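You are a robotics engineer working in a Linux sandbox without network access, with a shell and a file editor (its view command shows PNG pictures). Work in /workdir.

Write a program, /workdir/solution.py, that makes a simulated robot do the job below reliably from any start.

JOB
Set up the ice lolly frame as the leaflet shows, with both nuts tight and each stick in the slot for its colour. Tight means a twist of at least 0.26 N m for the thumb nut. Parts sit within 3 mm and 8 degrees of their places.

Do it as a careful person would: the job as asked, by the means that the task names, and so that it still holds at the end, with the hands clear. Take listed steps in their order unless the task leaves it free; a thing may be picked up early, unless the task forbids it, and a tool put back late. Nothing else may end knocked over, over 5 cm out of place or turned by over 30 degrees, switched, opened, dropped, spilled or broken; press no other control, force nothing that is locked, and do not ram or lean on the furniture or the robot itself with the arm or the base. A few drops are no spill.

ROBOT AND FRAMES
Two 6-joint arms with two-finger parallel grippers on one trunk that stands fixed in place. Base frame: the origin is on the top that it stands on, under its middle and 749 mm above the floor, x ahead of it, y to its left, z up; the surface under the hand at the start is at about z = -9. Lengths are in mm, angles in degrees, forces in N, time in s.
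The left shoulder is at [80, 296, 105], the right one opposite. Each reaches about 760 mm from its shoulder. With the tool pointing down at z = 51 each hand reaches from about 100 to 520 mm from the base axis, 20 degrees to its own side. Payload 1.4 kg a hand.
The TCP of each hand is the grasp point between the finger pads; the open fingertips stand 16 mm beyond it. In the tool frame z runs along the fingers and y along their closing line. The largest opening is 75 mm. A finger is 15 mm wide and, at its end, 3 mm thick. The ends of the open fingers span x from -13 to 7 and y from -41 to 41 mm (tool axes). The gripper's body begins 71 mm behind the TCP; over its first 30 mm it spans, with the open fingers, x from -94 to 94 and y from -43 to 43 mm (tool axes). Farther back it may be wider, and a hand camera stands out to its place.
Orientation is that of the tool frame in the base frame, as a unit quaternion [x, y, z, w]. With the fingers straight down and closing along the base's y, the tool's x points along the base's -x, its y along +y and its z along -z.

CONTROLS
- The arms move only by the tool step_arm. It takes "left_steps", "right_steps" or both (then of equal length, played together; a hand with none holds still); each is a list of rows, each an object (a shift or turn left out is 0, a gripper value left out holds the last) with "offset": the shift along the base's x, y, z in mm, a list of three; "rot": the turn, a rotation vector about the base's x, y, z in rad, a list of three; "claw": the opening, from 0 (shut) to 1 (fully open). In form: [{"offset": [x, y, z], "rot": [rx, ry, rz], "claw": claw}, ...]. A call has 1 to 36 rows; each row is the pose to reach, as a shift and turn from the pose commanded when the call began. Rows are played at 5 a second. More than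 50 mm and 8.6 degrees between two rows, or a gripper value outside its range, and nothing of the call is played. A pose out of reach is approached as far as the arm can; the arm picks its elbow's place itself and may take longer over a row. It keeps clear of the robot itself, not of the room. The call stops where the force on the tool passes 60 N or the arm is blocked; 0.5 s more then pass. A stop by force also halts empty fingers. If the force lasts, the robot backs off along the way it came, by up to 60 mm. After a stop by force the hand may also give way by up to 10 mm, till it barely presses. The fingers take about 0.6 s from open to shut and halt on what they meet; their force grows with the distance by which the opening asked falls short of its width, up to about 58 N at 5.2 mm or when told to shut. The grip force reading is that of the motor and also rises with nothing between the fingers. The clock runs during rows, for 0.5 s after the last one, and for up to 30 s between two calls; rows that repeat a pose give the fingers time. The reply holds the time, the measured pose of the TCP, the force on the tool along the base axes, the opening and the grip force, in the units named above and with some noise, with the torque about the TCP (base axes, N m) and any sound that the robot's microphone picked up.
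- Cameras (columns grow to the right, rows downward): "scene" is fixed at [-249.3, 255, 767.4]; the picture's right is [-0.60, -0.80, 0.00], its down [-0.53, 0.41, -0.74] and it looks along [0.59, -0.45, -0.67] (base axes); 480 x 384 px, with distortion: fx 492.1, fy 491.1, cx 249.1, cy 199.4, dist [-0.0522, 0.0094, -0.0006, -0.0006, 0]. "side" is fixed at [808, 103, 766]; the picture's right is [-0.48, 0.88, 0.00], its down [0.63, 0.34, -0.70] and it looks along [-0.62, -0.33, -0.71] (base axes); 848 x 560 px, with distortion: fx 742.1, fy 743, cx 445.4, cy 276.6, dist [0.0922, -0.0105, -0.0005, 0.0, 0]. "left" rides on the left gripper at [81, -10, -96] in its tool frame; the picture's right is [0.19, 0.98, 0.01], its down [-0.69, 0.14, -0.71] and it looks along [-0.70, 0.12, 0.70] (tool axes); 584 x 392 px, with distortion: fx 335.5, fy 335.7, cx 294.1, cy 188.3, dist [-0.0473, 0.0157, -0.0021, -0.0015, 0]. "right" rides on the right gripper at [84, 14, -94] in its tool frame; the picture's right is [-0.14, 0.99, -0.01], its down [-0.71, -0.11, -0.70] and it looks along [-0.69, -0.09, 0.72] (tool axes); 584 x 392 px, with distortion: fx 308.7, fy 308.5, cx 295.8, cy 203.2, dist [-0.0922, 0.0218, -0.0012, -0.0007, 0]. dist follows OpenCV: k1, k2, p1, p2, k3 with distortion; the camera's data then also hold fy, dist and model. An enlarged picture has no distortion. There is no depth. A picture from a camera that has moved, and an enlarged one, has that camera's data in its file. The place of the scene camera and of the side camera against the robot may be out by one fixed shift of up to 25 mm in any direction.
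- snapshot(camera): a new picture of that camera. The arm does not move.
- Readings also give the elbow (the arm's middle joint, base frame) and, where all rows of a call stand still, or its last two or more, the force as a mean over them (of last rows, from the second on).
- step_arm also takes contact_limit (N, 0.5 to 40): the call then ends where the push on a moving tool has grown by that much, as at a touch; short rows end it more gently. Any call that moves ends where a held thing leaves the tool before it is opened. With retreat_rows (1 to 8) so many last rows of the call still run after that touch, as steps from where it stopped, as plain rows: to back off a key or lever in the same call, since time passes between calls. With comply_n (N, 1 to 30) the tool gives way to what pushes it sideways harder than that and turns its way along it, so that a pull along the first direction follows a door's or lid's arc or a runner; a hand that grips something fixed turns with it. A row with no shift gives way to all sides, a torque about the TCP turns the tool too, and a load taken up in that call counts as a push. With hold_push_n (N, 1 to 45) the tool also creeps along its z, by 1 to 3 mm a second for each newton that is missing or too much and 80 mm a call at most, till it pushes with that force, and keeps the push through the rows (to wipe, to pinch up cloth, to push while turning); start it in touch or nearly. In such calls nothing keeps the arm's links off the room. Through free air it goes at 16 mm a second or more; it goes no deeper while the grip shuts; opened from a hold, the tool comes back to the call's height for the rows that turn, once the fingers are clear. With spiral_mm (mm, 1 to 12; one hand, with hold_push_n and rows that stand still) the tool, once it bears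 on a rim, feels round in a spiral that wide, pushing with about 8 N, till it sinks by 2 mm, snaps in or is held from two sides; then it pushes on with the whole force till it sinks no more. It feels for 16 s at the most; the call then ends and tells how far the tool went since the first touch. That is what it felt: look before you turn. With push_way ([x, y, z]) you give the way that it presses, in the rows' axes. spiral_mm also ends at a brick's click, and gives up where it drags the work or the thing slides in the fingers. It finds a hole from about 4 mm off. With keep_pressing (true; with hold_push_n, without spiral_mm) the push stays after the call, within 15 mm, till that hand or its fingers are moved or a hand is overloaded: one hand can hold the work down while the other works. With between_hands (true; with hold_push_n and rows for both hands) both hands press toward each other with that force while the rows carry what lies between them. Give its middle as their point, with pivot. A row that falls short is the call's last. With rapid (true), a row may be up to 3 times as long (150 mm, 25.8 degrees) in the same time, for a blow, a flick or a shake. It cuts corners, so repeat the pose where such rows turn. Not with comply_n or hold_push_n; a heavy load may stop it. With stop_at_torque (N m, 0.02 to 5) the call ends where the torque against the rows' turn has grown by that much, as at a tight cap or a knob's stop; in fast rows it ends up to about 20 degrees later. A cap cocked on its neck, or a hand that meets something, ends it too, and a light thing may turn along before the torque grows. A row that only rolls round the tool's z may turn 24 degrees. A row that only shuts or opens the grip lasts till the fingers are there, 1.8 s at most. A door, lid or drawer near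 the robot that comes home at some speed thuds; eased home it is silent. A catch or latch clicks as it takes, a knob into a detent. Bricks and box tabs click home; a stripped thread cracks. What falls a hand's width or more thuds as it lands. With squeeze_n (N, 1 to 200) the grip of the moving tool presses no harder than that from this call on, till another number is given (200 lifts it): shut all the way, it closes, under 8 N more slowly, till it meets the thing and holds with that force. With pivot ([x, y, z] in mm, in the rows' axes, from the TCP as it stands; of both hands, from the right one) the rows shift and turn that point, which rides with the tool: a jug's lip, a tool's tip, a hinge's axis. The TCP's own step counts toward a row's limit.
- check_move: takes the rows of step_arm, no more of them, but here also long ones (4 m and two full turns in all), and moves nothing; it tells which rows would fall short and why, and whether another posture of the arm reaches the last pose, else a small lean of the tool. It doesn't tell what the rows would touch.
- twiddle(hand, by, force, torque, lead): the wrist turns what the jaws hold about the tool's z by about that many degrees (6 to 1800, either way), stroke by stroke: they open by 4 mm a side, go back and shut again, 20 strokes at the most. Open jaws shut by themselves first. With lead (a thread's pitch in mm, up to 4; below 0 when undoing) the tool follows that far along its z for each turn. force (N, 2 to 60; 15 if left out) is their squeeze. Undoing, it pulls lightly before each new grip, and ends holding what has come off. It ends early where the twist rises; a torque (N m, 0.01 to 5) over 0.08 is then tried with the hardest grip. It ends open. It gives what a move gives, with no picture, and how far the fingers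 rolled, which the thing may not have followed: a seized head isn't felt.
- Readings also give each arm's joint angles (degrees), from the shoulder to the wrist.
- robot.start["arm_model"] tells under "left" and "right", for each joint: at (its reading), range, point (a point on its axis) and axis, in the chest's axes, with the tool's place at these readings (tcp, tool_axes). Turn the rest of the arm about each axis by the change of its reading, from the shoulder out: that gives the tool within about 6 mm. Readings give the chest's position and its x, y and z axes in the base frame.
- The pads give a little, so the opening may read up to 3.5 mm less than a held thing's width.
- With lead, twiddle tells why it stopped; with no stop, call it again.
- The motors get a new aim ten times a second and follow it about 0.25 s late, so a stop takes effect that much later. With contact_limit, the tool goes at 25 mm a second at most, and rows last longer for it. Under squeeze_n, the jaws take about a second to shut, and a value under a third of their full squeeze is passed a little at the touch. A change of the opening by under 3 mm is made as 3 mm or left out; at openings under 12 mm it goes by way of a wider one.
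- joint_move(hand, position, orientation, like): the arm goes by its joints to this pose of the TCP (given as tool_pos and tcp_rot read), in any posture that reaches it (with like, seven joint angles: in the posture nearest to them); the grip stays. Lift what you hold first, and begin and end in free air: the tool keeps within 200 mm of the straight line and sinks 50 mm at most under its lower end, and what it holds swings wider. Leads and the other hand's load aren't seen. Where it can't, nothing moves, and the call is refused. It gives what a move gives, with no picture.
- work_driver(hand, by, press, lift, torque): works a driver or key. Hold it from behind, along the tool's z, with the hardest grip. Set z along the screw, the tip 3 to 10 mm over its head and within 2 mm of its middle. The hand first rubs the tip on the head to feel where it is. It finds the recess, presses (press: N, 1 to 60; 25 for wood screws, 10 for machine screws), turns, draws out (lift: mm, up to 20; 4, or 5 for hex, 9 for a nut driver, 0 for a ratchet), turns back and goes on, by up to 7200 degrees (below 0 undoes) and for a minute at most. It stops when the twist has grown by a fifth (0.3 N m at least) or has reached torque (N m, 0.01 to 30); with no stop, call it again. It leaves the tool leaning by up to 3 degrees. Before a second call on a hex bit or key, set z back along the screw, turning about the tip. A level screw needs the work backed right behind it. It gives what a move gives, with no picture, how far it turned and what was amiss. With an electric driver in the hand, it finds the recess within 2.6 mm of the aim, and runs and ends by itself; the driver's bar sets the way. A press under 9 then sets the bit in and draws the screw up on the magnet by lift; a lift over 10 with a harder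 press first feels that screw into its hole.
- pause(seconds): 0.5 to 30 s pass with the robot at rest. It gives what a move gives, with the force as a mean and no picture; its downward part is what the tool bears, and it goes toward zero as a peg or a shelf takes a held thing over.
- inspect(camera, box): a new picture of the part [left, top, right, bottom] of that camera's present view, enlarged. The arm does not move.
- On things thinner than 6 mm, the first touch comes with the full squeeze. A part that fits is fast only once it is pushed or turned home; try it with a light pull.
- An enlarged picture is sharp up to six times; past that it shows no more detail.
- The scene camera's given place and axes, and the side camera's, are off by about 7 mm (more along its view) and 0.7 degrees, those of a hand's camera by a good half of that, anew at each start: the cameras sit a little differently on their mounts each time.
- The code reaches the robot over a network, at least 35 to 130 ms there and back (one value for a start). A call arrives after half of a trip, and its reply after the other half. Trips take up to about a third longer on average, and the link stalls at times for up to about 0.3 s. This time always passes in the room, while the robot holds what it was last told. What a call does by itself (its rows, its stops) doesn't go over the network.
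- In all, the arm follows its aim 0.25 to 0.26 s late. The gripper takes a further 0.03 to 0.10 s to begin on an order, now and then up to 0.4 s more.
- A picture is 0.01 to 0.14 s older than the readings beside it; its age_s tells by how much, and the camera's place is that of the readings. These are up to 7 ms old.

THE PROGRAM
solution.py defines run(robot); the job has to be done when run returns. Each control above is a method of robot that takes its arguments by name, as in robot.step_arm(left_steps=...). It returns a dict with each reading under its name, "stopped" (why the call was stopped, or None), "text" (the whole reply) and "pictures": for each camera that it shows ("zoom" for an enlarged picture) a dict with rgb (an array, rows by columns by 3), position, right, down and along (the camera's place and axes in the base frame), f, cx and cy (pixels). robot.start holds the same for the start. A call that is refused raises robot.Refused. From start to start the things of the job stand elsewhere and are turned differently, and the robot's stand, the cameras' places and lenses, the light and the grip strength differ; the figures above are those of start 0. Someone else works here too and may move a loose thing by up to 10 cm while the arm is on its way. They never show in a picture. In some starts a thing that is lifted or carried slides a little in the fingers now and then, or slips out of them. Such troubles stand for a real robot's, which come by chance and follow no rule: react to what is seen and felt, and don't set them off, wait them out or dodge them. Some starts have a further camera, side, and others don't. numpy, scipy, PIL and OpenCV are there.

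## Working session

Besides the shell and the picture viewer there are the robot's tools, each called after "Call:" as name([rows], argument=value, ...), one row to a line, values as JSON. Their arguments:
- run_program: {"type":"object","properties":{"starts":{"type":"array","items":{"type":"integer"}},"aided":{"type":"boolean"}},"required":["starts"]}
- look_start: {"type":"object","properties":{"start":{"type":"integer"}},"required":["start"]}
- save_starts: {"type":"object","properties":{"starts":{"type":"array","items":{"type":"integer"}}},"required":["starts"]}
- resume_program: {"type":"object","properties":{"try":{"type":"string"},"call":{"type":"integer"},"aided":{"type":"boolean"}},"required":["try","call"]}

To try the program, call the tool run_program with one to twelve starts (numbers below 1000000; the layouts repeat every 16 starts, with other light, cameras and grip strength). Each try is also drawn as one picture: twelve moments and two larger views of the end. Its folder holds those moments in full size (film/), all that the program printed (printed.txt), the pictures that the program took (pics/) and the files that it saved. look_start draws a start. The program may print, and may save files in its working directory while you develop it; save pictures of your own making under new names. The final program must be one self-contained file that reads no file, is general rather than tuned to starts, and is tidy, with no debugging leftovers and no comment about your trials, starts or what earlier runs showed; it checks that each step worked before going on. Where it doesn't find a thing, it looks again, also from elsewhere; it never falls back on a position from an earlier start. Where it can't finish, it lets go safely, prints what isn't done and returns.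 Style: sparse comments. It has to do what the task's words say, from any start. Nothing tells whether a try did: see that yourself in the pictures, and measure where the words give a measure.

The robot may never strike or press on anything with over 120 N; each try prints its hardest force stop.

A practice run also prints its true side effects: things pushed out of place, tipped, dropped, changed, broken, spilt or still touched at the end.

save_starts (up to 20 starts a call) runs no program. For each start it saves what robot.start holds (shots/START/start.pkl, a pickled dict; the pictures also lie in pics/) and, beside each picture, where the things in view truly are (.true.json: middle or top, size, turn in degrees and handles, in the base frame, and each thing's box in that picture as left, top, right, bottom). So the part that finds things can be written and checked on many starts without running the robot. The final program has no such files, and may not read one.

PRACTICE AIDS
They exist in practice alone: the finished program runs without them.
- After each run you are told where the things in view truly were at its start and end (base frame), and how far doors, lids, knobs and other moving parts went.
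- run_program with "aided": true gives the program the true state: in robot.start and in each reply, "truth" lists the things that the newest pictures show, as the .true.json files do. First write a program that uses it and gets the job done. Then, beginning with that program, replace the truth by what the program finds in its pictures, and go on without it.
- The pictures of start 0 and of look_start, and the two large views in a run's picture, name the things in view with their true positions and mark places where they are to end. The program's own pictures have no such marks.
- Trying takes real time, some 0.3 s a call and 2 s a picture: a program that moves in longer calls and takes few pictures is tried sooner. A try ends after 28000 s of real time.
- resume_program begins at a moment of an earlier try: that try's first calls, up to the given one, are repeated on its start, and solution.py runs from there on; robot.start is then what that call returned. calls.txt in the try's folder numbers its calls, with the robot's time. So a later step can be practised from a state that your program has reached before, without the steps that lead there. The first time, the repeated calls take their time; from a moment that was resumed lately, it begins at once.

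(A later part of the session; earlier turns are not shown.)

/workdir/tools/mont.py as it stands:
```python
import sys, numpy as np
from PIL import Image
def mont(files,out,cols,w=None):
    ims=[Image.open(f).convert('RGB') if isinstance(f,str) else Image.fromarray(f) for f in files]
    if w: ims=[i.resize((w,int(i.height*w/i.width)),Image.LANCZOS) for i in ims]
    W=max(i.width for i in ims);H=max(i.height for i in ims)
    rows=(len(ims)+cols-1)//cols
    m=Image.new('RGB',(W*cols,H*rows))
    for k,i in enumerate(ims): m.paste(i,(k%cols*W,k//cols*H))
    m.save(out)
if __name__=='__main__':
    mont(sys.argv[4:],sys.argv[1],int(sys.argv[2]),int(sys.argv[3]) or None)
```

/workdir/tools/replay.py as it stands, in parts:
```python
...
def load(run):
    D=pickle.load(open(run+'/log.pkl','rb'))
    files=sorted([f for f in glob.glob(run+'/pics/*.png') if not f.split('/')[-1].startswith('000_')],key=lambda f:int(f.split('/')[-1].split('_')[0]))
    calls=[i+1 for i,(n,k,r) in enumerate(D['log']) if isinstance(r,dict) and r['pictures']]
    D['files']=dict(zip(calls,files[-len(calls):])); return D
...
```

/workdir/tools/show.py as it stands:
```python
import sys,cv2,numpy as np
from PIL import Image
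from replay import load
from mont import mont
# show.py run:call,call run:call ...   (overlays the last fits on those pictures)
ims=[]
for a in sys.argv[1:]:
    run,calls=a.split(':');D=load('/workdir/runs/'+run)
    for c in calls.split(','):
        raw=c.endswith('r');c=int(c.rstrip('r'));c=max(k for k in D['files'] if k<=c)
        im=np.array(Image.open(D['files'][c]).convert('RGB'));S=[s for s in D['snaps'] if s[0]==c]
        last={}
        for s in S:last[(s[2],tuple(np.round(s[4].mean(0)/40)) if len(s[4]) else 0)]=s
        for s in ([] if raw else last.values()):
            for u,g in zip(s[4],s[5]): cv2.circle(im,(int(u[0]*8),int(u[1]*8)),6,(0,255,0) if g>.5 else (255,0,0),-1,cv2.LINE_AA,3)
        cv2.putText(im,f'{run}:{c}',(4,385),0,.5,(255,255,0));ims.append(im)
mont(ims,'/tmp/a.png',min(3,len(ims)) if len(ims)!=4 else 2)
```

Call:
run_program(starts=[202,320,357,323,377,313,353,343,385,308], aided=true)

```text
start 202: the program ran to its end; ended at 1195 s after 746 calls; force stops 0; side effects: none; picture: runs/051_start202/film.png
truly, at the start (base frame, mm): mould stand middle [331.0, -194.0, 57.0], turned -87.0 degrees; mould rack middle [229.0, -206.0, 3.0], turned -81.0 degrees; slotted cover middle [428.0, -185.0, 3.0], turned -85.0 degrees; lolly mould middle [217.0, 3.0, 37.0], turned -85.0 degrees; green stick middle [308.0, -417.0, 56.0], turned -89.0 degrees; lolly mould middle [130.0, 39.0, 37.0], turned -87.0 degrees; yellow stick middle [378.0, -416.0, 56.0], turned -89.0 degrees; lolly mould middle [285.0, 22.0, 37.0], turned -83.0 degrees; red stick middle [237.0, -419.0, 56.0], turned -89.0 degrees; lolly mould middle [401.0, 129.0, 37.0], turned -105.0 degrees; red stick middle [272.0, -418.0, 56.0], turned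 -89.0 degrees; lolly mould middle [412.0, 25.0, 37.0], turned -90.0 degrees; yellow stick middle [413.0, -415.0, 56.0], turned -89.0 degrees; lolly mould middle [246.0, 121.0, 37.0], turned -83.0 degrees; green stick middle [343.0, -416.0, 56.0], turned -89.0 degrees; thumb nut middle [239.0, -509.0, 6.0], turned -82.0 degrees
truly, at the end (base frame, mm): mould stand middle [329.0, -194.0, 57.0], turned -88.0 degrees; mould rack middle [328.0, -194.0, 69.0], turned -88.0 degrees; slotted cover middle [328.0, -194.0, 97.0], turned -88.0 degrees; lolly mould middle [331.0, -303.0, 52.0], turned -98.0 degrees; green stick middle [324.0, -86.0, 90.0], turned -88.0 degrees; lolly mould middle [330.0, -259.0, 52.0], turned -101.0 degrees; yellow stick middle [330.0, -259.0, 90.0], turned -88.0 degrees; lolly mould middle [328.0, -215.0, 52.0], turned -76.0 degrees; red stick middle [328.0, -216.0, 90.0], turned -88.0 degrees; lolly mould middle [324.0, -86.0, 52.0], turned -104.0 degrees; red stick middle [327.0, -172.0, 90.0], turned -88.0 degrees; lolly mould middle [325.0, -128.0, 52.0], turned -99.0 degrees; yellow stick middle [325.0, -129.0, 90.0], turned -88.0 degrees; lolly mould middle [327.0, -172.0, 52.0], turned -91.0 degrees; green stick middle [331.0, -303.0, 90.0], turned -88.0 degrees; thumb nut middle [324.0, -46.0, 110.0], turned 106.0 degrees
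The frame is set up.

start 320: the program ran to its end; ended at 1274 s after 754 calls; force stops 0; side effects: none; picture: runs/051_start320/film.png
truly, at the start (base frame, mm): mould stand middle [349.0, -218.0, 46.0], turned -89.0 degrees; mould rack middle [203.0, -227.0, -4.0], turned -84.0 degrees; slotted cover middle [434.0, -215.0, -4.0], turned -90.0 degrees; lolly mould middle [214.0, -19.0, 28.0], turned -81.0 degrees; green stick middle [303.0, -448.0, 45.0], turned -87.0 degrees; lolly mould middle [349.0, 108.0, 28.0], turned -114.0 degrees; yellow stick middle [368.0, -445.0, 45.0], turned -87.0 degrees; lolly mould middle [285.0, -28.0, 28.0], turned -116.0 degrees; red stick middle [237.0, -452.0, 45.0], turned -87.0 degrees; lolly mould middle [205.0, 52.0, 28.0], turned -73.0 degrees; red stick middle [270.0, -450.0, 45.0], turned -87.0 degrees; lolly mould middle [444.0, -14.0, 28.0], turned -90.0 degrees; yellow stick middle [401.0, -443.0, 45.0], turned -87.0 degrees; lolly mould middle [394.0, 45.0, 28.0], turned -108.0 degrees; green stick middle [335.0, -446.0, 45.0], turned -87.0 degrees; thumb nut middle [378.0, -523.0, -1.0], turned -75.0 degrees
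truly, at the end (base frame, mm): mould stand middle [346.0, -218.0, 46.0], turned -91.0 degrees; mould rack middle [345.0, -219.0, 58.0], turned -91.0 degrees; slotted cover middle [346.0, -216.0, 84.0], turned -92.0 degrees; lolly mould middle [343.0, -320.0, 42.0], turned -87.0 degrees; green stick middle [348.0, -127.0, 77.0], turned -92.0 degrees; lolly mould middle [347.0, -119.0, 42.0], turned -115.0 degrees; yellow stick middle [344.0, -277.0, 77.0], turned -92.0 degrees; lolly mould middle [344.0, -279.0, 42.0], turned -113.0 degrees; red stick middle [346.0, -237.0, 77.0], turned -91.0 degrees; lolly mould middle [345.0, -238.0, 42.0], turned -74.0 degrees; red stick middle [347.0, -197.0, 77.0], turned -91.0 degrees; lolly mould middle [347.0, -158.0, 42.0], turned -95.0 degrees; yellow stick middle [347.0, -156.0, 77.0], turned -91.0 degrees; lolly mould middle [346.0, -198.0, 42.0], turned -102.0 degrees; green stick middle [343.0, -318.0, 77.0], turned -91.0 degrees; thumb nut middle [343.0, -356.0, 97.0], turned -68.0 degrees
The frame is set up.

start 357: the program ran to its end; ended at 1197 s after 769 calls; force stops 0; side effects: none; picture: runs/051_start357/film.png
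truly, at the start (base frame, mm): mould stand middle [307.0, -234.0, 50.0], turned -93.0 degrees; mould rack middle [198.0, -228.0, -2.0], turned -82.0 degrees; slotted cover middle [420.0, -188.0, -2.0], turned -91.0 degrees; lolly mould middle [207.0, -26.0, 31.0], turned -92.0 degrees; red stick middle [222.0, -444.0, 49.0], turned -90.0 degrees; lolly mould middle [323.0, 113.0, 31.0], turned -101.0 degrees; green stick middle [291.0, -444.0, 49.0], turned -90.0 degrees; lolly mould middle [267.0, -18.0, 31.0], turned -71.0 degrees; yellow stick middle [358.0, -443.0, 49.0], turned -90.0 degrees; lolly mould middle [186.0, 58.0, 31.0], turned -93.0 degrees; yellow stick middle [394.0, -443.0, 49.0], turned -90.0 degrees; lolly mould middle [333.0, -21.0, 31.0], turned -90.0 degrees; green stick middle [325.0, -443.0, 49.0], turned -90.0 degrees; lolly mould middle [460.0, 58.0, 31.0], turned -72.0 degrees; red stick middle [254.0, -444.0, 49.0], turned -90.0 degrees; thumb nut middle [232.0, -565.0, 1.0], turned -92.0 degrees
truly, at the end (base frame, mm): mould stand middle [307.0, -234.0, 50.0], turned -93.0 degrees; mould rack middle [306.0, -234.0, 62.0], turned -93.0 degrees; slotted cover middle [306.0, -234.0, 89.0], turned -93.0 degrees; lolly mould middle [300.0, -340.0, 46.0], turned -79.0 degrees; red stick middle [301.0, -340.0, 82.0], turned -93.0 degrees; lolly mould middle [309.0, -170.0, 46.0], turned -104.0 degrees; green stick middle [309.0, -170.0, 82.0], turned -93.0 degrees; lolly mould middle [305.0, -255.0, 46.0], turned -54.0 degrees; yellow stick middle [305.0, -255.0, 82.0], turned -93.0 degrees; lolly mould middle [302.0, -298.0, 46.0], turned -94.0 degrees; yellow stick middle [308.0, -213.0, 82.0], turned -93.0 degrees; lolly mould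 middle [306.0, -213.0, 46.0], turned -97.0 degrees; green stick middle [303.0, -297.0, 82.0], turned -93.0 degrees; lolly mould middle [311.0, -129.0, 46.0], turned -62.0 degrees; red stick middle [311.0, -128.0, 82.0], turned -92.0 degrees; thumb nut middle [314.0, -90.0, 103.0], turned 64.0 degrees
The frame is set up.

start 323: the program ran to its end; ended at 1371 s after 917 calls; force stops 0; side effects: none; picture: runs/051_start323/film.png
truly, at the start (base frame, mm): mould stand middle [353.0, 108.0, 48.0], turned -106.0 degrees; mould rack middle [227.0, 152.0, -2.0], turned -110.0 degrees; slotted cover middle [446.0, 101.0, -2.0], turned -102.0 degrees; lolly mould middle [246.0, 366.0, 30.0], turned -114.0 degrees; red stick middle [194.0, -61.0, 46.0], turned -104.0 degrees; lolly mould middle [163.0, 368.0, 30.0], turned -127.0 degrees; green stick middle [257.0, -77.0, 46.0], turned -104.0 degrees; lolly mould middle [499.0, 304.0, 30.0], turned -112.0 degrees; yellow stick middle [320.0, -92.0, 46.0], turned -104.0 degrees; lolly mould middle [353.0, 335.0, 30.0], turned -74.0 degrees; yellow stick middle [351.0, -100.0, 46.0], turned -104.0 degrees; lolly mould middle [425.0, 300.0, 30.0], turned -117.0 degrees; green stick middle [288.0, -85.0, 46.0], turned -104.0 degrees; lolly mould middle [414.0, 388.0, 30.0], turned -83.0 degrees; red stick middle [226.0, -69.0, 46.0], turned -104.0 degrees; thumb nut middle [94.0, -75.0, 1.0], turned -116.0 degrees
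truly, at the end (base frame, mm): mould stand middle [355.0, 108.0, 48.0], turned -106.0 degrees; mould rack middle [355.0, 108.0, 59.0], turned -106.0 degrees; slotted cover middle [354.0, 108.0, 84.0], turned -106.0 degrees; lolly mould middle [328.0, 12.0, 43.0], turned -151.0 degrees; red stick middle [382.0, 203.0, 78.0], turned -107.0 degrees; lolly mould middle [372.0, 164.0, 43.0], turned -157.0 degrees; green stick middle [371.0, 165.0, 78.0], turned -106.0 degrees; lolly mould middle [383.0, 203.0, 43.0], turned -124.0 degrees; yellow stick middle [360.0, 127.0, 78.0], turned -107.0 degrees; lolly mould middle [338.0, 50.0, 43.0], turned -88.0 degrees; yellow stick middle [348.0, 89.0, 78.0], turned -106.0 degrees; lolly mould middle [349.0, 89.0, 43.0], turned -128.0 degrees; green stick middle [337.0, 51.0, 78.0], turned -106.0 degrees; lolly mould middle [361.0, 127.0, 43.0], turned -111.0 degrees; red stick middle [326.0, 12.0, 78.0], turned -107.0 degrees; thumb nut middle [393.0, 238.0, 97.0], turned -167.0 degrees
The frame is set up.

start 377: the program ran to its end; ended at 1203 s after 788 calls; force stops 0; side effects: none; picture: runs/051_start377/film.png
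truly, at the start (base frame, mm): mould stand middle [335.0, -181.0, 48.0], turned -81.0 degrees; mould rack middle [244.0, -174.0, -2.0], turned -79.0 degrees; slotted cover middle [420.0, -159.0, -2.0], turned -82.0 degrees; lolly mould middle [204.0, 14.0, 30.0], turned -87.0 degrees; red stick middle [240.0, -389.0, 47.0], turned -90.0 degrees; lolly mould middle [111.0, -45.0, 30.0], turned -94.0 degrees; green stick middle [305.0, -389.0, 47.0], turned -90.0 degrees; lolly mould middle [292.0, 19.0, 30.0], turned -73.0 degrees; yellow stick middle [369.0, -390.0, 47.0], turned -90.0 degrees; lolly mould middle [246.0, 113.0, 30.0], turned -73.0 degrees; yellow stick middle [402.0, -390.0, 47.0], turned -90.0 degrees; lolly mould middle [414.0, 51.0, 30.0], turned -110.0 degrees; green stick middle [337.0, -389.0, 47.0], turned -90.0 degrees; lolly mould middle [311.0, 110.0, 30.0], turned -77.0 degrees; red stick middle [272.0, -389.0, 47.0], turned -90.0 degrees; thumb nut middle [160.0, -398.0, 1.0], turned -51.0 degrees
truly, at the end (base frame, mm): mould stand middle [334.0, -181.0, 48.0], turned -82.0 degrees; mould rack middle [334.0, -182.0, 59.0], turned -82.0 degrees; slotted cover middle [334.0, -182.0, 85.0], turned -82.0 degrees; lolly mould middle [342.0, -242.0, 44.0], turned -89.0 degrees; red stick middle [319.0, -83.0, 78.0], turned -81.0 degrees; lolly mould middle [348.0, -281.0, 44.0], turned -96.0 degrees; green stick middle [325.0, -122.0, 78.0], turned -81.0 degrees; lolly mould middle [336.0, -202.0, 44.0], turned -78.0 degrees; yellow stick middle [336.0, -201.0, 78.0], turned -82.0 degrees; lolly mould middle [331.0, -163.0, 44.0], turned -77.0 degrees; yellow stick middle [330.0, -162.0, 78.0], turned -82.0 degrees; lolly mould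 middle [320.0, -84.0, 44.0], turned -95.0 degrees; green stick middle [342.0, -241.0, 78.0], turned -82.0 degrees; lolly mould middle [325.0, -124.0, 44.0], turned -69.0 degrees; red stick middle [348.0, -280.0, 78.0], turned -81.0 degrees; thumb nut middle [315.0, -47.0, 97.0], turned -87.0 degrees
The frame is set up.

start 313: the program ran to its end; ended at 1206 s after 790 calls; force stops 0; side effects: none; picture: runs/051_start313/film.png
truly, at the start (base frame, mm): mould stand middle [335.0, -181.0, 48.0], turned -81.0 degrees; mould rack middle [244.0, -174.0, -2.0], turned -79.0 degrees; slotted cover middle [420.0, -159.0, -2.0], turned -82.0 degrees; lolly mould middle [204.0, 14.0, 30.0], turned -87.0 degrees; red stick middle [240.0, -389.0, 47.0], turned -90.0 degrees; lolly mould middle [111.0, -45.0, 30.0], turned -94.0 degrees; green stick middle [305.0, -389.0, 47.0], turned -90.0 degrees; lolly mould middle [292.0, 19.0, 30.0], turned -73.0 degrees; yellow stick middle [369.0, -390.0, 47.0], turned -90.0 degrees; lolly mould middle [246.0, 113.0, 30.0], turned -73.0 degrees; yellow stick middle [402.0, -390.0, 47.0], turned -90.0 degrees; lolly mould middle [414.0, 51.0, 30.0], turned -110.0 degrees; green stick middle [337.0, -389.0, 47.0], turned -90.0 degrees; lolly mould middle [311.0, 110.0, 30.0], turned -77.0 degrees; red stick middle [272.0, -389.0, 47.0], turned -90.0 degrees; thumb nut middle [160.0, -398.0, 1.0], turned -51.0 degrees
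truly, at the end (base frame, mm): mould stand middle [335.0, -181.0, 48.0], turned -82.0 degrees; mould rack middle [334.0, -180.0, 59.0], turned -81.0 degrees; slotted cover middle [334.0, -180.0, 85.0], turned -82.0 degrees; lolly mould middle [343.0, -240.0, 44.0], turned -83.0 degrees; red stick middle [319.0, -82.0, 78.0], turned -81.0 degrees; lolly mould middle [348.0, -279.0, 44.0], turned -91.0 degrees; green stick middle [325.0, -122.0, 78.0], turned -81.0 degrees; lolly mould middle [336.0, -200.0, 44.0], turned -84.0 degrees; yellow stick middle [337.0, -201.0, 78.0], turned -81.0 degrees; lolly mould middle [331.0, -160.0, 44.0], turned -75.0 degrees; yellow stick middle [331.0, -161.0, 78.0], turned -81.0 degrees; lolly mould middle [319.0, -81.0, 44.0], turned -108.0 degrees; green stick middle [343.0, -240.0, 78.0], turned -81.0 degrees; lolly mould middle [326.0, -121.0, 44.0], turned -79.0 degrees; red stick middle [348.0, -280.0, 78.0], turned -81.0 degrees; thumb nut middle [314.0, -46.0, 97.0], turned -88.0 degrees
The frame is set up.

start 353: the program ran to its end; ended at 1706 s after 1305 calls; force stops 0; side effects: none; picture: runs/051_start353/film.png
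truly, at the start (base frame, mm): mould stand middle [336.0, -172.0, 51.0], turned -87.0 degrees; mould rack middle [199.0, -177.0, 0.0], turned -99.0 degrees; slotted cover middle [438.0, -169.0, 0.0], turned -88.0 degrees; lolly mould middle [181.0, 10.0, 33.0], turned -83.0 degrees; red stick middle [253.0, -411.0, 50.0], turned -85.0 degrees; lolly mould middle [100.0, 53.0, 33.0], turned -74.0 degrees; green stick middle [319.0, -406.0, 50.0], turned -85.0 degrees; lolly mould middle [264.0, 21.0, 33.0], turned -97.0 degrees; yellow stick middle [384.0, -400.0, 50.0], turned -85.0 degrees; lolly mould middle [180.0, 79.0, 33.0], turned -94.0 degrees; yellow stick middle [417.0, -398.0, 50.0], turned -85.0 degrees; lolly mould middle [341.0, 31.0, 33.0], turned -77.0 degrees; green stick middle [351.0, -403.0, 50.0], turned -85.0 degrees; lolly mould middle [423.0, 36.0, 33.0], turned -58.0 degrees; red stick middle [286.0, -409.0, 50.0], turned -85.0 degrees; thumb nut middle [108.0, -467.0, 3.0], turned -92.0 degrees
truly, at the end (base frame, mm): mould stand middle [335.0, -173.0, 51.0], turned -87.0 degrees; mould rack middle [335.0, -173.0, 62.0], turned -87.0 degrees; slotted cover middle [335.0, -173.0, 88.0], turned -87.0 degrees; lolly mould middle [339.0, -275.0, 46.0], turned -90.0 degrees; red stick middle [329.0, -72.0, 81.0], turned -87.0 degrees; lolly mould middle [333.0, -154.0, 46.0], turned -91.0 degrees; green stick middle [331.0, -112.0, 81.0], turned -86.0 degrees; lolly mould middle [337.0, -234.0, 46.0], turned -98.0 degrees; yellow stick middle [335.0, -193.0, 81.0], turned -87.0 degrees; lolly mould middle [335.0, -194.0, 46.0], turned -91.0 degrees; yellow stick middle [333.0, -153.0, 81.0], turned -86.0 degrees; lolly mould middle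 [331.0, -113.0, 46.0], turned -79.0 degrees; green stick middle [337.0, -234.0, 81.0], turned -87.0 degrees; lolly mould middle [329.0, -73.0, 46.0], turned -47.0 degrees; red stick middle [339.0, -274.0, 81.0], turned -87.0 degrees; thumb nut middle [328.0, -34.0, 101.0], turned 121.0 degrees
The frame is set up.

start 343: the program ran to its end; ended at 1277 s after 792 calls; force stops 0; side effects: none; picture: runs/051_start343/film.png
truly, at the start (base frame, mm): mould stand middle [356.0, -208.0, 54.0], turned -87.0 degrees; mould rack middle [223.0, -219.0, -1.0], turned -89.0 degrees; slotted cover middle [448.0, -129.0, -1.0], turned -84.0 degrees; lolly mould middle [217.0, 0.0, 34.0], turned -80.0 degrees; red stick middle [260.0, -430.0, 53.0], turned -84.0 degrees; lolly mould middle [292.0, 138.0, 34.0], turned -103.0 degrees; green stick middle [332.0, -422.0, 53.0], turned -84.0 degrees; lolly mould middle [296.0, 6.0, 34.0], turned -90.0 degrees; yellow stick middle [404.0, -414.0, 53.0], turned -84.0 degrees; lolly mould middle [271.0, 64.0, 34.0], turned -81.0 degrees; yellow stick middle [440.0, -411.0, 53.0], turned -84.0 degrees; lolly mould middle [360.0, 4.0, 34.0], turned -80.0 degrees; green stick middle [368.0, -418.0, 53.0], turned -84.0 degrees; lolly mould middle [332.0, 74.0, 34.0], turned -98.0 degrees; red stick middle [296.0, -426.0, 53.0], turned -84.0 degrees; thumb nut middle [270.0, -540.0, 2.0], turned -84.0 degrees
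truly, at the end (base frame, mm): mould stand middle [356.0, -208.0, 54.0], turned -88.0 degrees; mould rack middle [355.0, -208.0, 67.0], turned -88.0 degrees; slotted cover middle [355.0, -207.0, 95.0], turned -88.0 degrees; lolly mould middle [358.0, -319.0, 49.0], turned -90.0 degrees; red stick middle [353.0, -96.0, 88.0], turned -88.0 degrees; lolly mould middle [351.0, -97.0, 49.0], turned -111.0 degrees; green stick middle [353.0, -141.0, 88.0], turned -88.0 degrees; lolly mould middle [357.0, -274.0, 49.0], turned -92.0 degrees; yellow stick middle [355.0, -229.0, 88.0], turned -88.0 degrees; lolly mould middle [356.0, -230.0, 49.0], turned -64.0 degrees; yellow stick middle [354.0, -185.0, 88.0], turned -88.0 degrees; lolly mould middle [354.0, -186.0, 49.0], turned -93.0 degrees; green stick middle [357.0, -273.0, 88.0], turned -88.0 degrees; lolly mould middle [353.0, -142.0, 49.0], turned -90.0 degrees; red stick middle [359.0, -318.0, 88.0], turned -88.0 degrees; thumb nut middle [351.0, -56.0, 109.0], turned 31.0 degrees
The frame is set up.

start 385: the program ran to its end; ended at 1242 s after 821 calls; force stops 0; side effects: none; picture: runs/051_start385/film.png
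truly, at the start (base frame, mm): mould stand middle [336.0, -172.0, 51.0], turned -87.0 degrees; mould rack middle [199.0, -177.0, 0.0], turned -99.0 degrees; slotted cover middle [438.0, -169.0, 0.0], turned -88.0 degrees; lolly mould middle [181.0, 10.0, 33.0], turned -83.0 degrees; red stick middle [253.0, -411.0, 50.0], turned -85.0 degrees; lolly mould middle [100.0, 53.0, 33.0], turned -74.0 degrees; green stick middle [319.0, -406.0, 50.0], turned -85.0 degrees; lolly mould middle [264.0, 21.0, 33.0], turned -97.0 degrees; yellow stick middle [384.0, -400.0, 50.0], turned -85.0 degrees; lolly mould middle [180.0, 79.0, 33.0], turned -94.0 degrees; yellow stick middle [417.0, -398.0, 50.0], turned -85.0 degrees; lolly mould middle [341.0, 31.0, 33.0], turned -77.0 degrees; green stick middle [351.0, -403.0, 50.0], turned -85.0 degrees; lolly mould middle [423.0, 36.0, 33.0], turned -58.0 degrees; red stick middle [286.0, -409.0, 50.0], turned -85.0 degrees; thumb nut middle [108.0, -467.0, 3.0], turned -92.0 degrees
truly, at the end (base frame, mm): mould stand middle [333.0, -172.0, 51.0], turned -87.0 degrees; mould rack middle [333.0, -172.0, 62.0], turned -87.0 degrees; slotted cover middle [333.0, -172.0, 88.0], turned -87.0 degrees; lolly mould middle [337.0, -273.0, 46.0], turned -88.0 degrees; red stick middle [328.0, -70.0, 81.0], turned -87.0 degrees; lolly mould middle [331.0, -152.0, 46.0], turned -91.0 degrees; green stick middle [329.0, -111.0, 81.0], turned -87.0 degrees; lolly mould middle [335.0, -232.0, 46.0], turned -101.0 degrees; yellow stick middle [333.0, -192.0, 81.0], turned -87.0 degrees; lolly mould middle [333.0, -192.0, 46.0], turned -96.0 degrees; yellow stick middle [331.0, -151.0, 81.0], turned -87.0 degrees; lolly mould middle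 [329.0, -112.0, 46.0], turned -82.0 degrees; green stick middle [335.0, -233.0, 81.0], turned -87.0 degrees; lolly mould middle [327.0, -71.0, 46.0], turned -47.0 degrees; red stick middle [337.0, -274.0, 81.0], turned -87.0 degrees; thumb nut middle [327.0, -34.0, 101.0], turned 103.0 degrees
The frame is set up.

start 308: the program ran to its end; ended at 1322 s after 874 calls; force stops 0; side effects: none; picture: runs/051_start308/film.png
truly, at the start (base frame, mm): mould stand middle [286.0, -254.0, 53.0], turned -101.0 degrees; mould rack middle [182.0, -247.0, 3.0], turned -111.0 degrees; slotted cover middle [367.0, -284.0, 3.0], turned -100.0 degrees; lolly mould middle [135.0, -48.0, 35.0], turned -112.0 degrees; red stick middle [122.0, -442.0, 52.0], turned -100.0 degrees; lolly mould middle [160.0, 26.0, 35.0], turned -100.0 degrees; yellow stick middle [251.0, -464.0, 52.0], turned -100.0 degrees; lolly mould middle [230.0, -47.0, 35.0], turned -126.0 degrees; green stick middle [187.0, -453.0, 52.0], turned -100.0 degrees; lolly mould middle [255.0, 28.0, 35.0], turned -136.0 degrees; green stick middle [219.0, -459.0, 52.0], turned -100.0 degrees; lolly mould middle [410.0, -59.0, 35.0], turned -131.0 degrees; yellow stick middle [284.0, -470.0, 52.0], turned -100.0 degrees; lolly mould middle [328.0, -1.0, 35.0], turned -92.0 degrees; red stick middle [154.0, -447.0, 52.0], turned -100.0 degrees; thumb nut middle [33.0, -515.0, 6.0], turned -102.0 degrees
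truly, at the end (base frame, mm): mould stand middle [286.0, -254.0, 53.0], turned -101.0 degrees; mould rack middle [286.0, -254.0, 65.0], turned -101.0 degrees; slotted cover middle [285.0, -255.0, 91.0], turned -101.0 degrees; lolly mould middle [268.0, -353.0, 49.0], turned -122.0 degrees; red stick middle [266.0, -354.0, 84.0], turned -101.0 degrees; lolly mould middle [283.0, -273.0, 49.0], turned -105.0 degrees; yellow stick middle [273.0, -314.0, 84.0], turned -101.0 degrees; lolly mould middle [275.0, -313.0, 49.0], turned -122.0 degrees; green stick middle [288.0, -235.0, 84.0], turned -101.0 degrees; lolly mould middle [290.0, -233.0, 49.0], turned -138.0 degrees; green stick middle [281.0, -275.0, 84.0], turned -100.0 degrees; lolly mould middle [305.0, -154.0, 49.0], turned -135.0 degrees; yellow stick middle [296.0, -195.0, 84.0], turned -101.0 degrees; lolly mould middle [298.0, -194.0, 49.0], turned -94.0 degrees; red stick middle [303.0, -156.0, 84.0], turned -101.0 degrees; thumb nut middle [312.0, -119.0, 103.0], turned -94.0 degrees
The frame is set up.
```

```bash
cd /workdir && export OMP_NUM_THREADS=1 && grep -n "STEP Step(kind='stick'" runs/051_start320/notes.txt | cut -c1-120; awk '/STEP Step\(kind=.stick/{n++} n==1' runs/051_start320/notes.txt | sed 's/  */ /g' | cut -c1-190; grep -E "measured|reached" runs/051_start320/notes.txt | sed 's/  */ /g' | cut -c1-150; grep -c . runs/051_start353/notes.txt; grep -E "TROUBLE" runs/051_*/notes.txt | cut -c10-120
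```

```text
372:593 STEP Step(kind='stick', colour='green', x=np.float64(-105.0), z=39, entry=101) [0.0, 0.48, 0.0, 0.47]
391:616 STEP Step(kind='stick', colour='yellow', x=np.float64(-63.0), z=39, entry=101) [0.0, 0.54, 0.0, 0.57]
410:640 STEP Step(kind='stick', colour='red', x=np.float64(-21.0), z=39, entry=101) [0.0, 0.58, 0.0, 0.61]
429:663 STEP Step(kind='stick', colour='red', x=np.float64(21.0), z=39, entry=101) [0.0, 0.64]
448:686 STEP Step(kind='stick', colour='yellow', x=np.float64(63.0), z=39, entry=101) [0.0, 0.59]
485:729 STEP Step(kind='stick', colour='green', x=np.float64(105.0), z=39, entry=101) [0.0, 0.56]
593 STEP Step(kind='stick', colour='green', x=np.float64(-105.0), z=39, entry=101) [0.0, 0.48, 0.0, 0.47]
593 pick green stick right [ 298.33 -451.15 5.81 -0.48 -0.08 93.25] tilt 20.00
595 sight green stick 0.94 [ 0.72 0.04 -0.49 0.56 -0.47 -0.19]
597 sight green stick 0.93 [ 0.25 0.08 -0.07 -0.12 0.35 -0.42]
599 sight green stick 0.93 [-0.18 0.17 0.19 0.24 -0.06 -0.65]
599 settle 0 [ 0.6 -0.11 -0.63 0.59 0.04 -0.6 ]
600 shut 13.00 [ 0.02 -0.25 -0.05 -0.54 -0.08 -0.75] [-0.34 0.32 0.22 0.02 -0.02 0.02]
602 hold green stick 13.00 [0.91 0.82 0.8 ] [ 0.95 -0.04 0.37 0.41 -0. 0.32] 
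604 hold green stick 12.60 [0.9 0.88 0.86] [ 0.59 -0.08 -0.32 0.26 -0.11 0.53] 
605 stand 0.88 [0.82 1.15 0.14 0.01 0. 0. ] [0.06 0.11 0.16 0.02 0.02 0.02]
606 attempt 0
608 hold green stick 12.60 [0.91 0.88 0.86] [ 0.76 -0.08 -0.23 0.24 -0.16 0.5 ] 
610 settle 1 [-0.58 0.62 0.49 -0.58 0.62 0.49]
612 hold green stick 12.60 [0.95 0.86 0.85] [ 0.54 -0.05 0.08 0.28 0. 0.5 ] 
612 entered [ -0.9 0.12 -12.25 -0.9 0.12 -12.25] [ 2.6 1.8 2.1 -0.03 0.02 0.03]
613 down [-1.43 -1. -0.55 -0.01 0.05 0.01] [ 2.2 0. 1.2 -0.03 0. 0.01]
616 seated 0.95 [ 1.16 -0.75 -1.11 -0.16 0.19 0.15]
616 TRUE green stick [347.0, -116.0, 77.0] -91.00 tilt 0 [29.0, 126.0] off [ 1.6 3.2 -8.1] stand [([346.0, -217.0, 46.0], -91.0)]
616 CHECKPOINT 616
453 reached 0.20 None
504 reached 0.11 None
531 reached 0.15 None
556 reached 0.54 None
578 reached 0.50 stand
593 measured 0.68 [-0.85 1.22 -0. 0. -0.02 0.38] [0.03 0.02 0.01 0.01 0.01 0.01]
723
start353/notes.txt:86 TROUBLE Lost the mould is not where it should be
start353/notes.txt:271 TROUBLE Lost the cover is not where it should be
start377/notes.txt:50 TROUBLE Lost the rack is not where it should be
```

View /workdir/runs/051_start320/film.png

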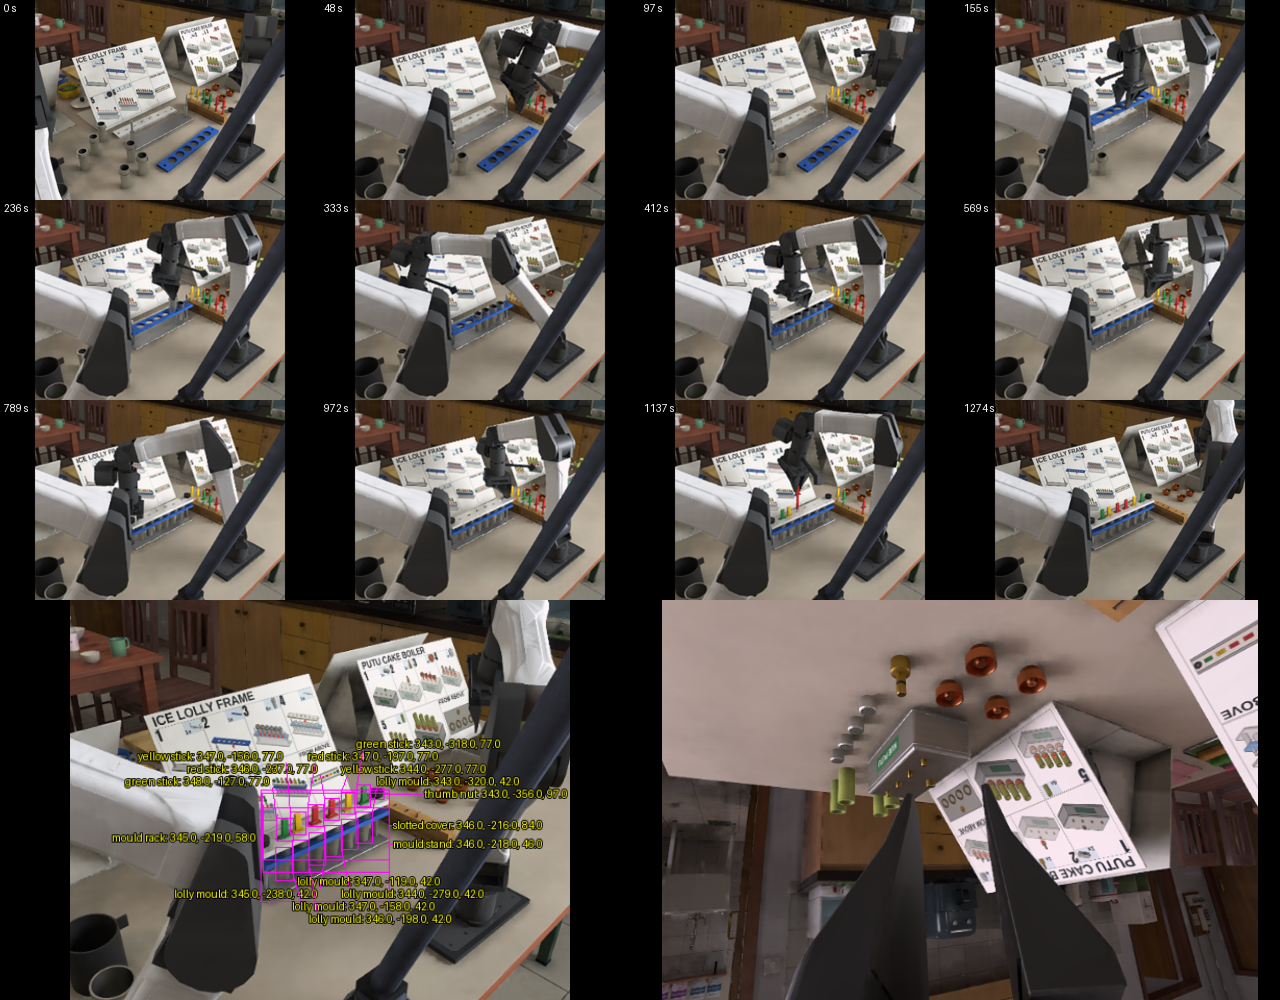

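```bash
cd /workdir && export OMP_NUM_THREADS=1 && python3 - <<'E'
import sys; sys.path.append('tools')
from replay import *
D=load('/workdir/runs/051_start320'); last=None
for i,(n,k,r) in enumerate(D['log']):
    if i<612 or not isinstance(r,dict): continue
    T=r.get('truth',[])
    g=[(t['centre'],t['yaw'],t['tilt']) for t in T if t['name']=='green stick' and t['centre'][1]>-200]
    c=[(t['centre'],t['yaw']) for t in T if t['name'].endswith(('cover','stand'))]
    if g and (g,c)!=last: print(i+1,n,r['t'],r['right_tool_pos'],g,c); last=(g,c)
E
python3 tools/show.py 051_start320:616r,640r,663r,686r,729r,752r
```

```text
613 step_arm 1077.9 [346.4, -115.0, 115.7] [([347.0, -116.0, 77.0], -91.0, 0)] [([346.0, -217.0, 46.0], -91.0), ([345.0, -218.0, 84.0], -91.0)]
635 step_arm 1109.3 [346.6, -154.6, 161.9] [([347.0, -127.0, 77.0], -91.0, 1)] [([346.0, -218.0, 46.0], -91.0), ([346.0, -217.0, 84.0], -91.0)]
637 step_arm 1113.1 [346.2, -155.1, 114.0] [([347.0, -127.0, 77.0], -92.0, 1)] [([346.0, -218.0, 46.0], -91.0), ([346.0, -217.0, 84.0], -91.0)]
660 step_arm 1146.5 [346.9, -195.4, 113.6] [([347.0, -127.0, 77.0], -92.0, 1)] [([346.0, -218.0, 46.0], -91.0), ([346.0, -216.0, 84.0], -92.0)]
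712 step_arm 1216.6 [340.2, -275.5, 173.1] [([348.0, -127.0, 77.0], -92.0, 1)] [([346.0, -218.0, 46.0], -91.0), ([346.0, -216.0, 84.0], -92.0)]
```

View /tmp/a.png

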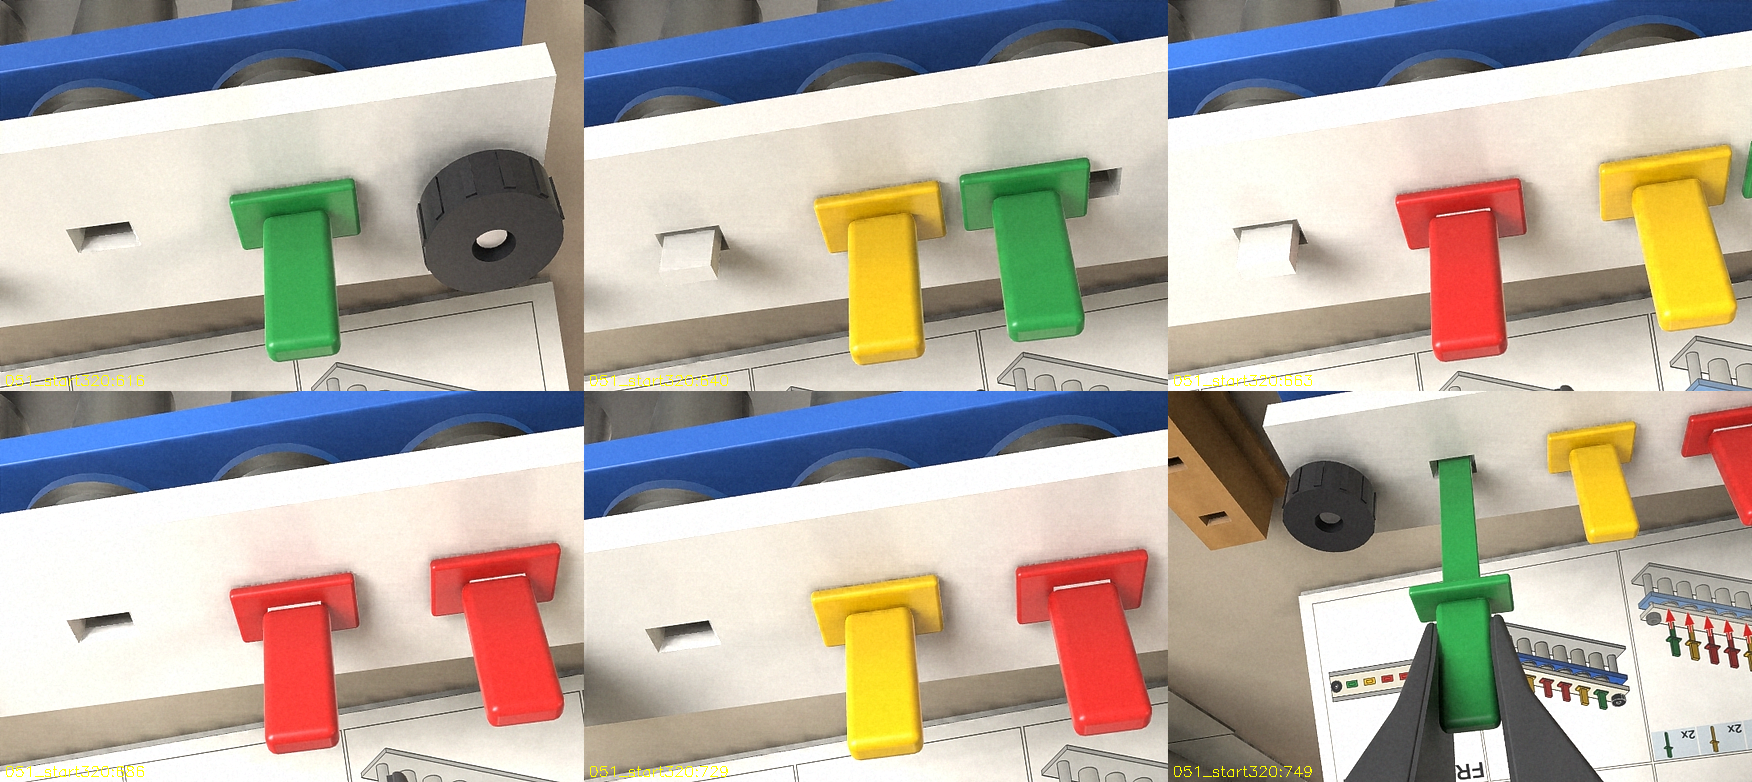

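```bash
cd /workdir && export OMP_NUM_THREADS=1 && python3 - <<'E'
import sys; sys.path.append('tools')
from replay import *
D=load('/workdir/runs/051_start320'); last=None
for i,(n,k,r) in enumerate(D['log']):
    if not 614<=i<638 or not isinstance(r,dict): continue
    T=r.get('truth',[])
    g=[(t['centre']) for t in T if t['name']=='green stick' and t['centre'][1]>-200]
    c=[(t['centre'][1]) for t in T if t['name'].endswith(('cover','stand'))]
    print(i+1,n,r.get('t'),r.get('right_tool_pos'),r.get('right_ft_force'),g,c)
E
awk '$1>=616 && $1<=729' runs/051_start320/notes.txt | grep -E "SOUND|stand |entered|attempt|stopped" | grep -v TRUE | sed 's/  */ /g' | cut -c1-110; python3 tools/show.py 051_start320:628r,629r,632r,636r
```

```text
615 step_arm 1081.2 [346.9, -114.4, 155.8] [-3.3, -2.3, -2.1] [[347.0, -116.0, 77.0]] [-217.0, -218.0]
616 inspect None None None [[347.0, -116.0, 77.0]] [-217.0, -218.0]
617 step_arm 1085.6 [400.2, -443.9, 126.7] [-4.6, 2.4, -3.8] [[347.0, -116.0, 77.0]] [-217.0, -218.0]
618 inspect None None None [[347.0, -116.0, 77.0]] [-217.0, -218.0]
619 step_arm 1087.1 [401.5, -443.8, 117.4] [0.2, -0.3, 1.0] [[347.0, -116.0, 77.0]] [-217.0, -218.0]
620 inspect None None None [[347.0, -116.0, 77.0]] [-217.0, -218.0]
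621 step_arm 1089.5 [401.6, -445.0, 84.5] [0.6, 1.3, 1.2] [[347.0, -116.0, 77.0]] [-217.0, -218.0]
622 inspect None None None [[347.0, -116.0, 77.0]] [-217.0, -218.0]
623 step_arm 1090.8 [401.2, -445.4, 83.2] [3.9, -1.4, 0.9] [[347.0, -116.0, 77.0]] [-217.0, -218.0]
624 step_arm 1093.2 [401.3, -444.9, 82.7] [0.3, -1.0, 0.2] [[347.0, -116.0, 77.0]] [-217.0, -218.0]
625 step_arm 1095.3 [401.1, -444.2, 128.5] [0.8, -0.8, 1.1] [[347.0, -116.0, 77.0]] [-217.0, -218.0]
626 inspect None None None [[347.0, -116.0, 77.0]] [-217.0, -218.0]
627 step_arm 1100.4 [355.4, -154.9, 184.4] [-2.0, -0.3, -2.0] [[347.0, -116.0, 77.0]] [-217.0, -218.0]
628 inspect None None None [[347.0, -116.0, 77.0]] [-217.0, -218.0]
629 inspect None None None [[347.0, -116.0, 77.0]] [-217.0, -218.0]
630 step_arm 1102.5 [347.4, -155.6, 184.0] [2.5, 1.3, 0.9] [[347.0, -116.0, 77.0]] [-217.0, -218.0]
631 step_arm 1103.4 [347.1, -155.8, 184.3] [4.5, 1.8, 2.5] [[347.0, -116.0, 77.0]] [-217.0, -218.0]
632 inspect None None None [[347.0, -116.0, 77.0]] [-217.0, -218.0]
633 step_arm 1105.6 [347.3, -155.4, 176.9] [1.9, 1.7, 1.9] [[347.0, -116.0, 77.0]] [-217.0, -218.0]
634 step_arm 1106.7 [346.0, -155.3, 177.1] [-1.1, 0.3, -1.2] [[347.0, -116.0, 77.0]] [-217.0, -218.0]
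635 step_arm 1109.3 [346.6, -154.6, 161.9] [1.7, 1.9, 1.5] [[347.0, -127.0, 77.0]] [-218.0, -217.0]
636 inspect None None None [[347.0, -127.0, 77.0]] [-218.0, -217.0]
637 step_arm 1113.1 [346.2, -155.1, 114.0] [2.3, 1.9, 5.8] [[347.0, -127.0, 77.0]] [-218.0, -217.0]
638 step_arm 1114.9 [346.1, -155.0, 114.3] [-0.6, 0.1, -1.0] [[347.0, -127.0, 77.0]] [-218.0, -217.0]
629 stand 0.88 [-0.34 -0.61 -0.36 0. 0.01 0.01] [0.04 0.12 0.17 0.02 0.02 0.02]
630 attempt 0
636 entered [ 0.4 -0.3 -12.61 0.4 -0.3 -12.61] [ 1.7 1.9 1.5 -0.04 0.05 -0.03]
653 stand 0.91 [ 1.11 -0.66 -0.17 0. 0. 0. ] [0.05 0.12 0.17 0.02 0.02 0.02]
654 attempt 0
659 entered [ -0.16 0.73 -12.18 -0.16 0.73 -12.18] [ 3.9 2.5 2.4 -0.05 0.01 -0.04]
676 stand 0.95 [ 0.5 -0.36 -0.21 -0. 0. 0. ] [0.04 0.1 0.13 0.02 0.02 0.02]
677 attempt 0
682 entered [ -0.69 0.96 -13.58 -0.69 0.96 -13.58] [ 1. 1.2 1.9 -0.01 0.01 0.02]
698 stand 0.94 [ 0.06 0.58 -0.1 0. -0. -0. ] [0.04 0.09 0.13 0.02 0.02 0.02]
699 attempt 0
704 stopped right stopped in row 6 (right hand): the force on the tool changed by as much as was asked; the co
705 entered [ 0.23 1.9 -0.6 0.23 1.9 -0.6 ] [-2.2 -0.2 -1.3 -0.02 0.06 0.04]
705 attempt 1
712 stopped right stopped in row 7 (right hand): the force on the tool changed by as much as was asked; the co
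713 entered [-0.03 0.45 -0.48 -0.03 0.45 -0.48] [-2.5 -0.6 -1.4 -0.04 0.04 0.03]
713 attempt 2
717 stopped right stopped in row 5 (right hand): the force on the tool changed by as much as was asked; the co
718 entered [-0.61 0.89 -0.49 -0.61 0.89 -0.49] [-1.9 -0.6 -1.6 -0.03 0.06 0.04]
718 attempt 3
725 entered [ -0.94 -1.06 -12.28 -0.94 -1.06 -12.28] [ 1.8 0.5 1.2 -0.03 0. -0.04]
```

View /tmp/a.png

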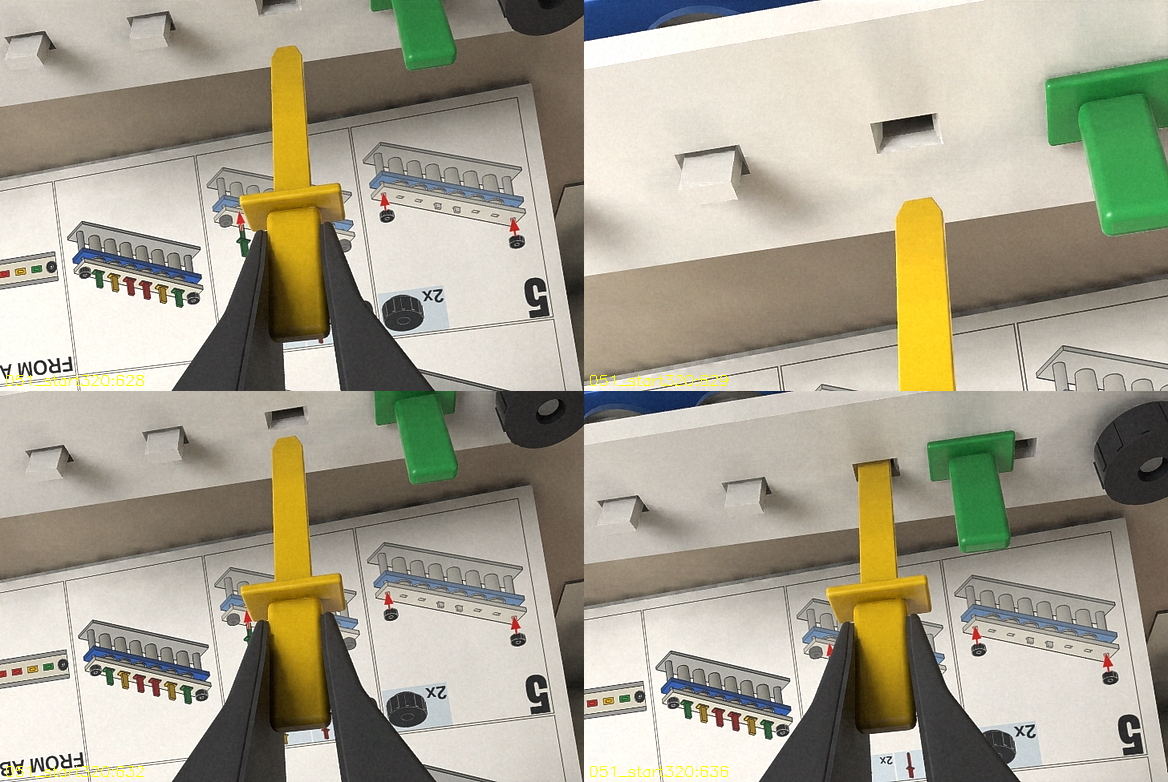

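```bash
cd /workdir && export OMP_NUM_THREADS=1 && for r in runs/051_*; do echo "${r##*start}: $(grep -E ' reached ' $r/notes.txt | awk '{printf "%s:%s%s ",$1,$3,($4=="None"?"":"/"substr($4,1,1))}')"; done; grep -E " stroke " runs/051_start353/notes.txt | awk '{printf "%s:%s,%s ",$1,$3,$4}'; echo; for r in runs/051_*; do echo "${r##*start}: $(grep -E ' large ' $r/notes.txt | awk '{printf "%s%s ",substr($3,1,1),$4}')"; done
```

```text
202: 498:0.23 563:0.64 586:0.54 
308: 502:0.20 556:0.12 700:0.54 720:0.53 
313: 457:0.22 606:0.45/p 630:0.65 
320: 453:0.20 504:0.11 531:0.15 556:0.54 578:0.50/s 
323: 507:0.20 595:0.15 666:0.21/p 711:0.58 761:0.48/p 
343: 517:0.21 563:0.14 590:0.59 633:0.43/p 
353: 567:0.20 642:0.11 725:0.56 753:0.32 776:0.30 803:0.31 828:0.32 851:0.28 878:0.30 903:0.27 928:0.26 953:0.29 976:0.27 999:0.28 1022:0.26 1045:0.27 1068:0.23 1103:0.36/p 1144:0.51/p 
357: 462:0.20 535:0.10 589:0.60 611:0.63 
377: 452:0.22 610:0.55 634:0.53 
385: 465:0.24 542:0.16 592:0.64 618:0.55 
399:204.48,5.38 405:204.85,4.84 411:204.44,3.93 417:204.53,3.57 423:204.84,2.83 441:204.67,2.00 453:204.53,5.46 459:204.68,4.67 465:204.46,4.05 471:204.63,2.98 477:204.58,2.65 495:204.76,1.96 513:204.58,1.24 531:204.58,0.79 549:204.46,0.02 557:45.69,-0.60 590:204.66,1.32 608:204.39,0.53 624:172.34,-0.15 649:30.09,-0.54 735:-0.08,-0.80 758:-0.09,-1.09 781:-0.09,-1.02 808:-0.27,-0.88 833:-0.27,-1.02 856:-0.30,-1.31 883:-0.18,-1.13 908:-0.43,-0.82 933:-0.32,-1.11 958:-0.09,-1.14 981:-0.09,-1.14 1004:-0.25,-1.22 1027:-0.09,-1.15 1050:-0.30,-1.02 1073:-0.42,-1.07 1108:-0.30,-1.48 
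202: l0.73 l0.89 s0.73 s0.73 c0.80 c0.82 
308: l0.87 l0.88 s0.72 s0.73 c0.89 c0.91 
313: l0.82 l0.82 s0.63 s0.64 c0.83 c0.84 
320: l0.85 l0.87 s0.71 s0.72 c0.91 c0.92 
323: l0.85 l0.86 s0.73 s0.74 c0.86 c0.88 
343: l0.65 l0.66 l0.70 l0.77 s0.71 s0.71 c0.86 c0.87 
353: l0.81 l0.84 s0.70 s0.70 c0.90 c0.92 
357: l0.87 l0.89 s0.71 s0.71 c0.86 c0.88 
377: l0.84 l0.85 s0.65 s0.65 c0.84 c0.85 
385: l0.78 l0.81 s0.62 s0.63 c0.85 c0.90 
```

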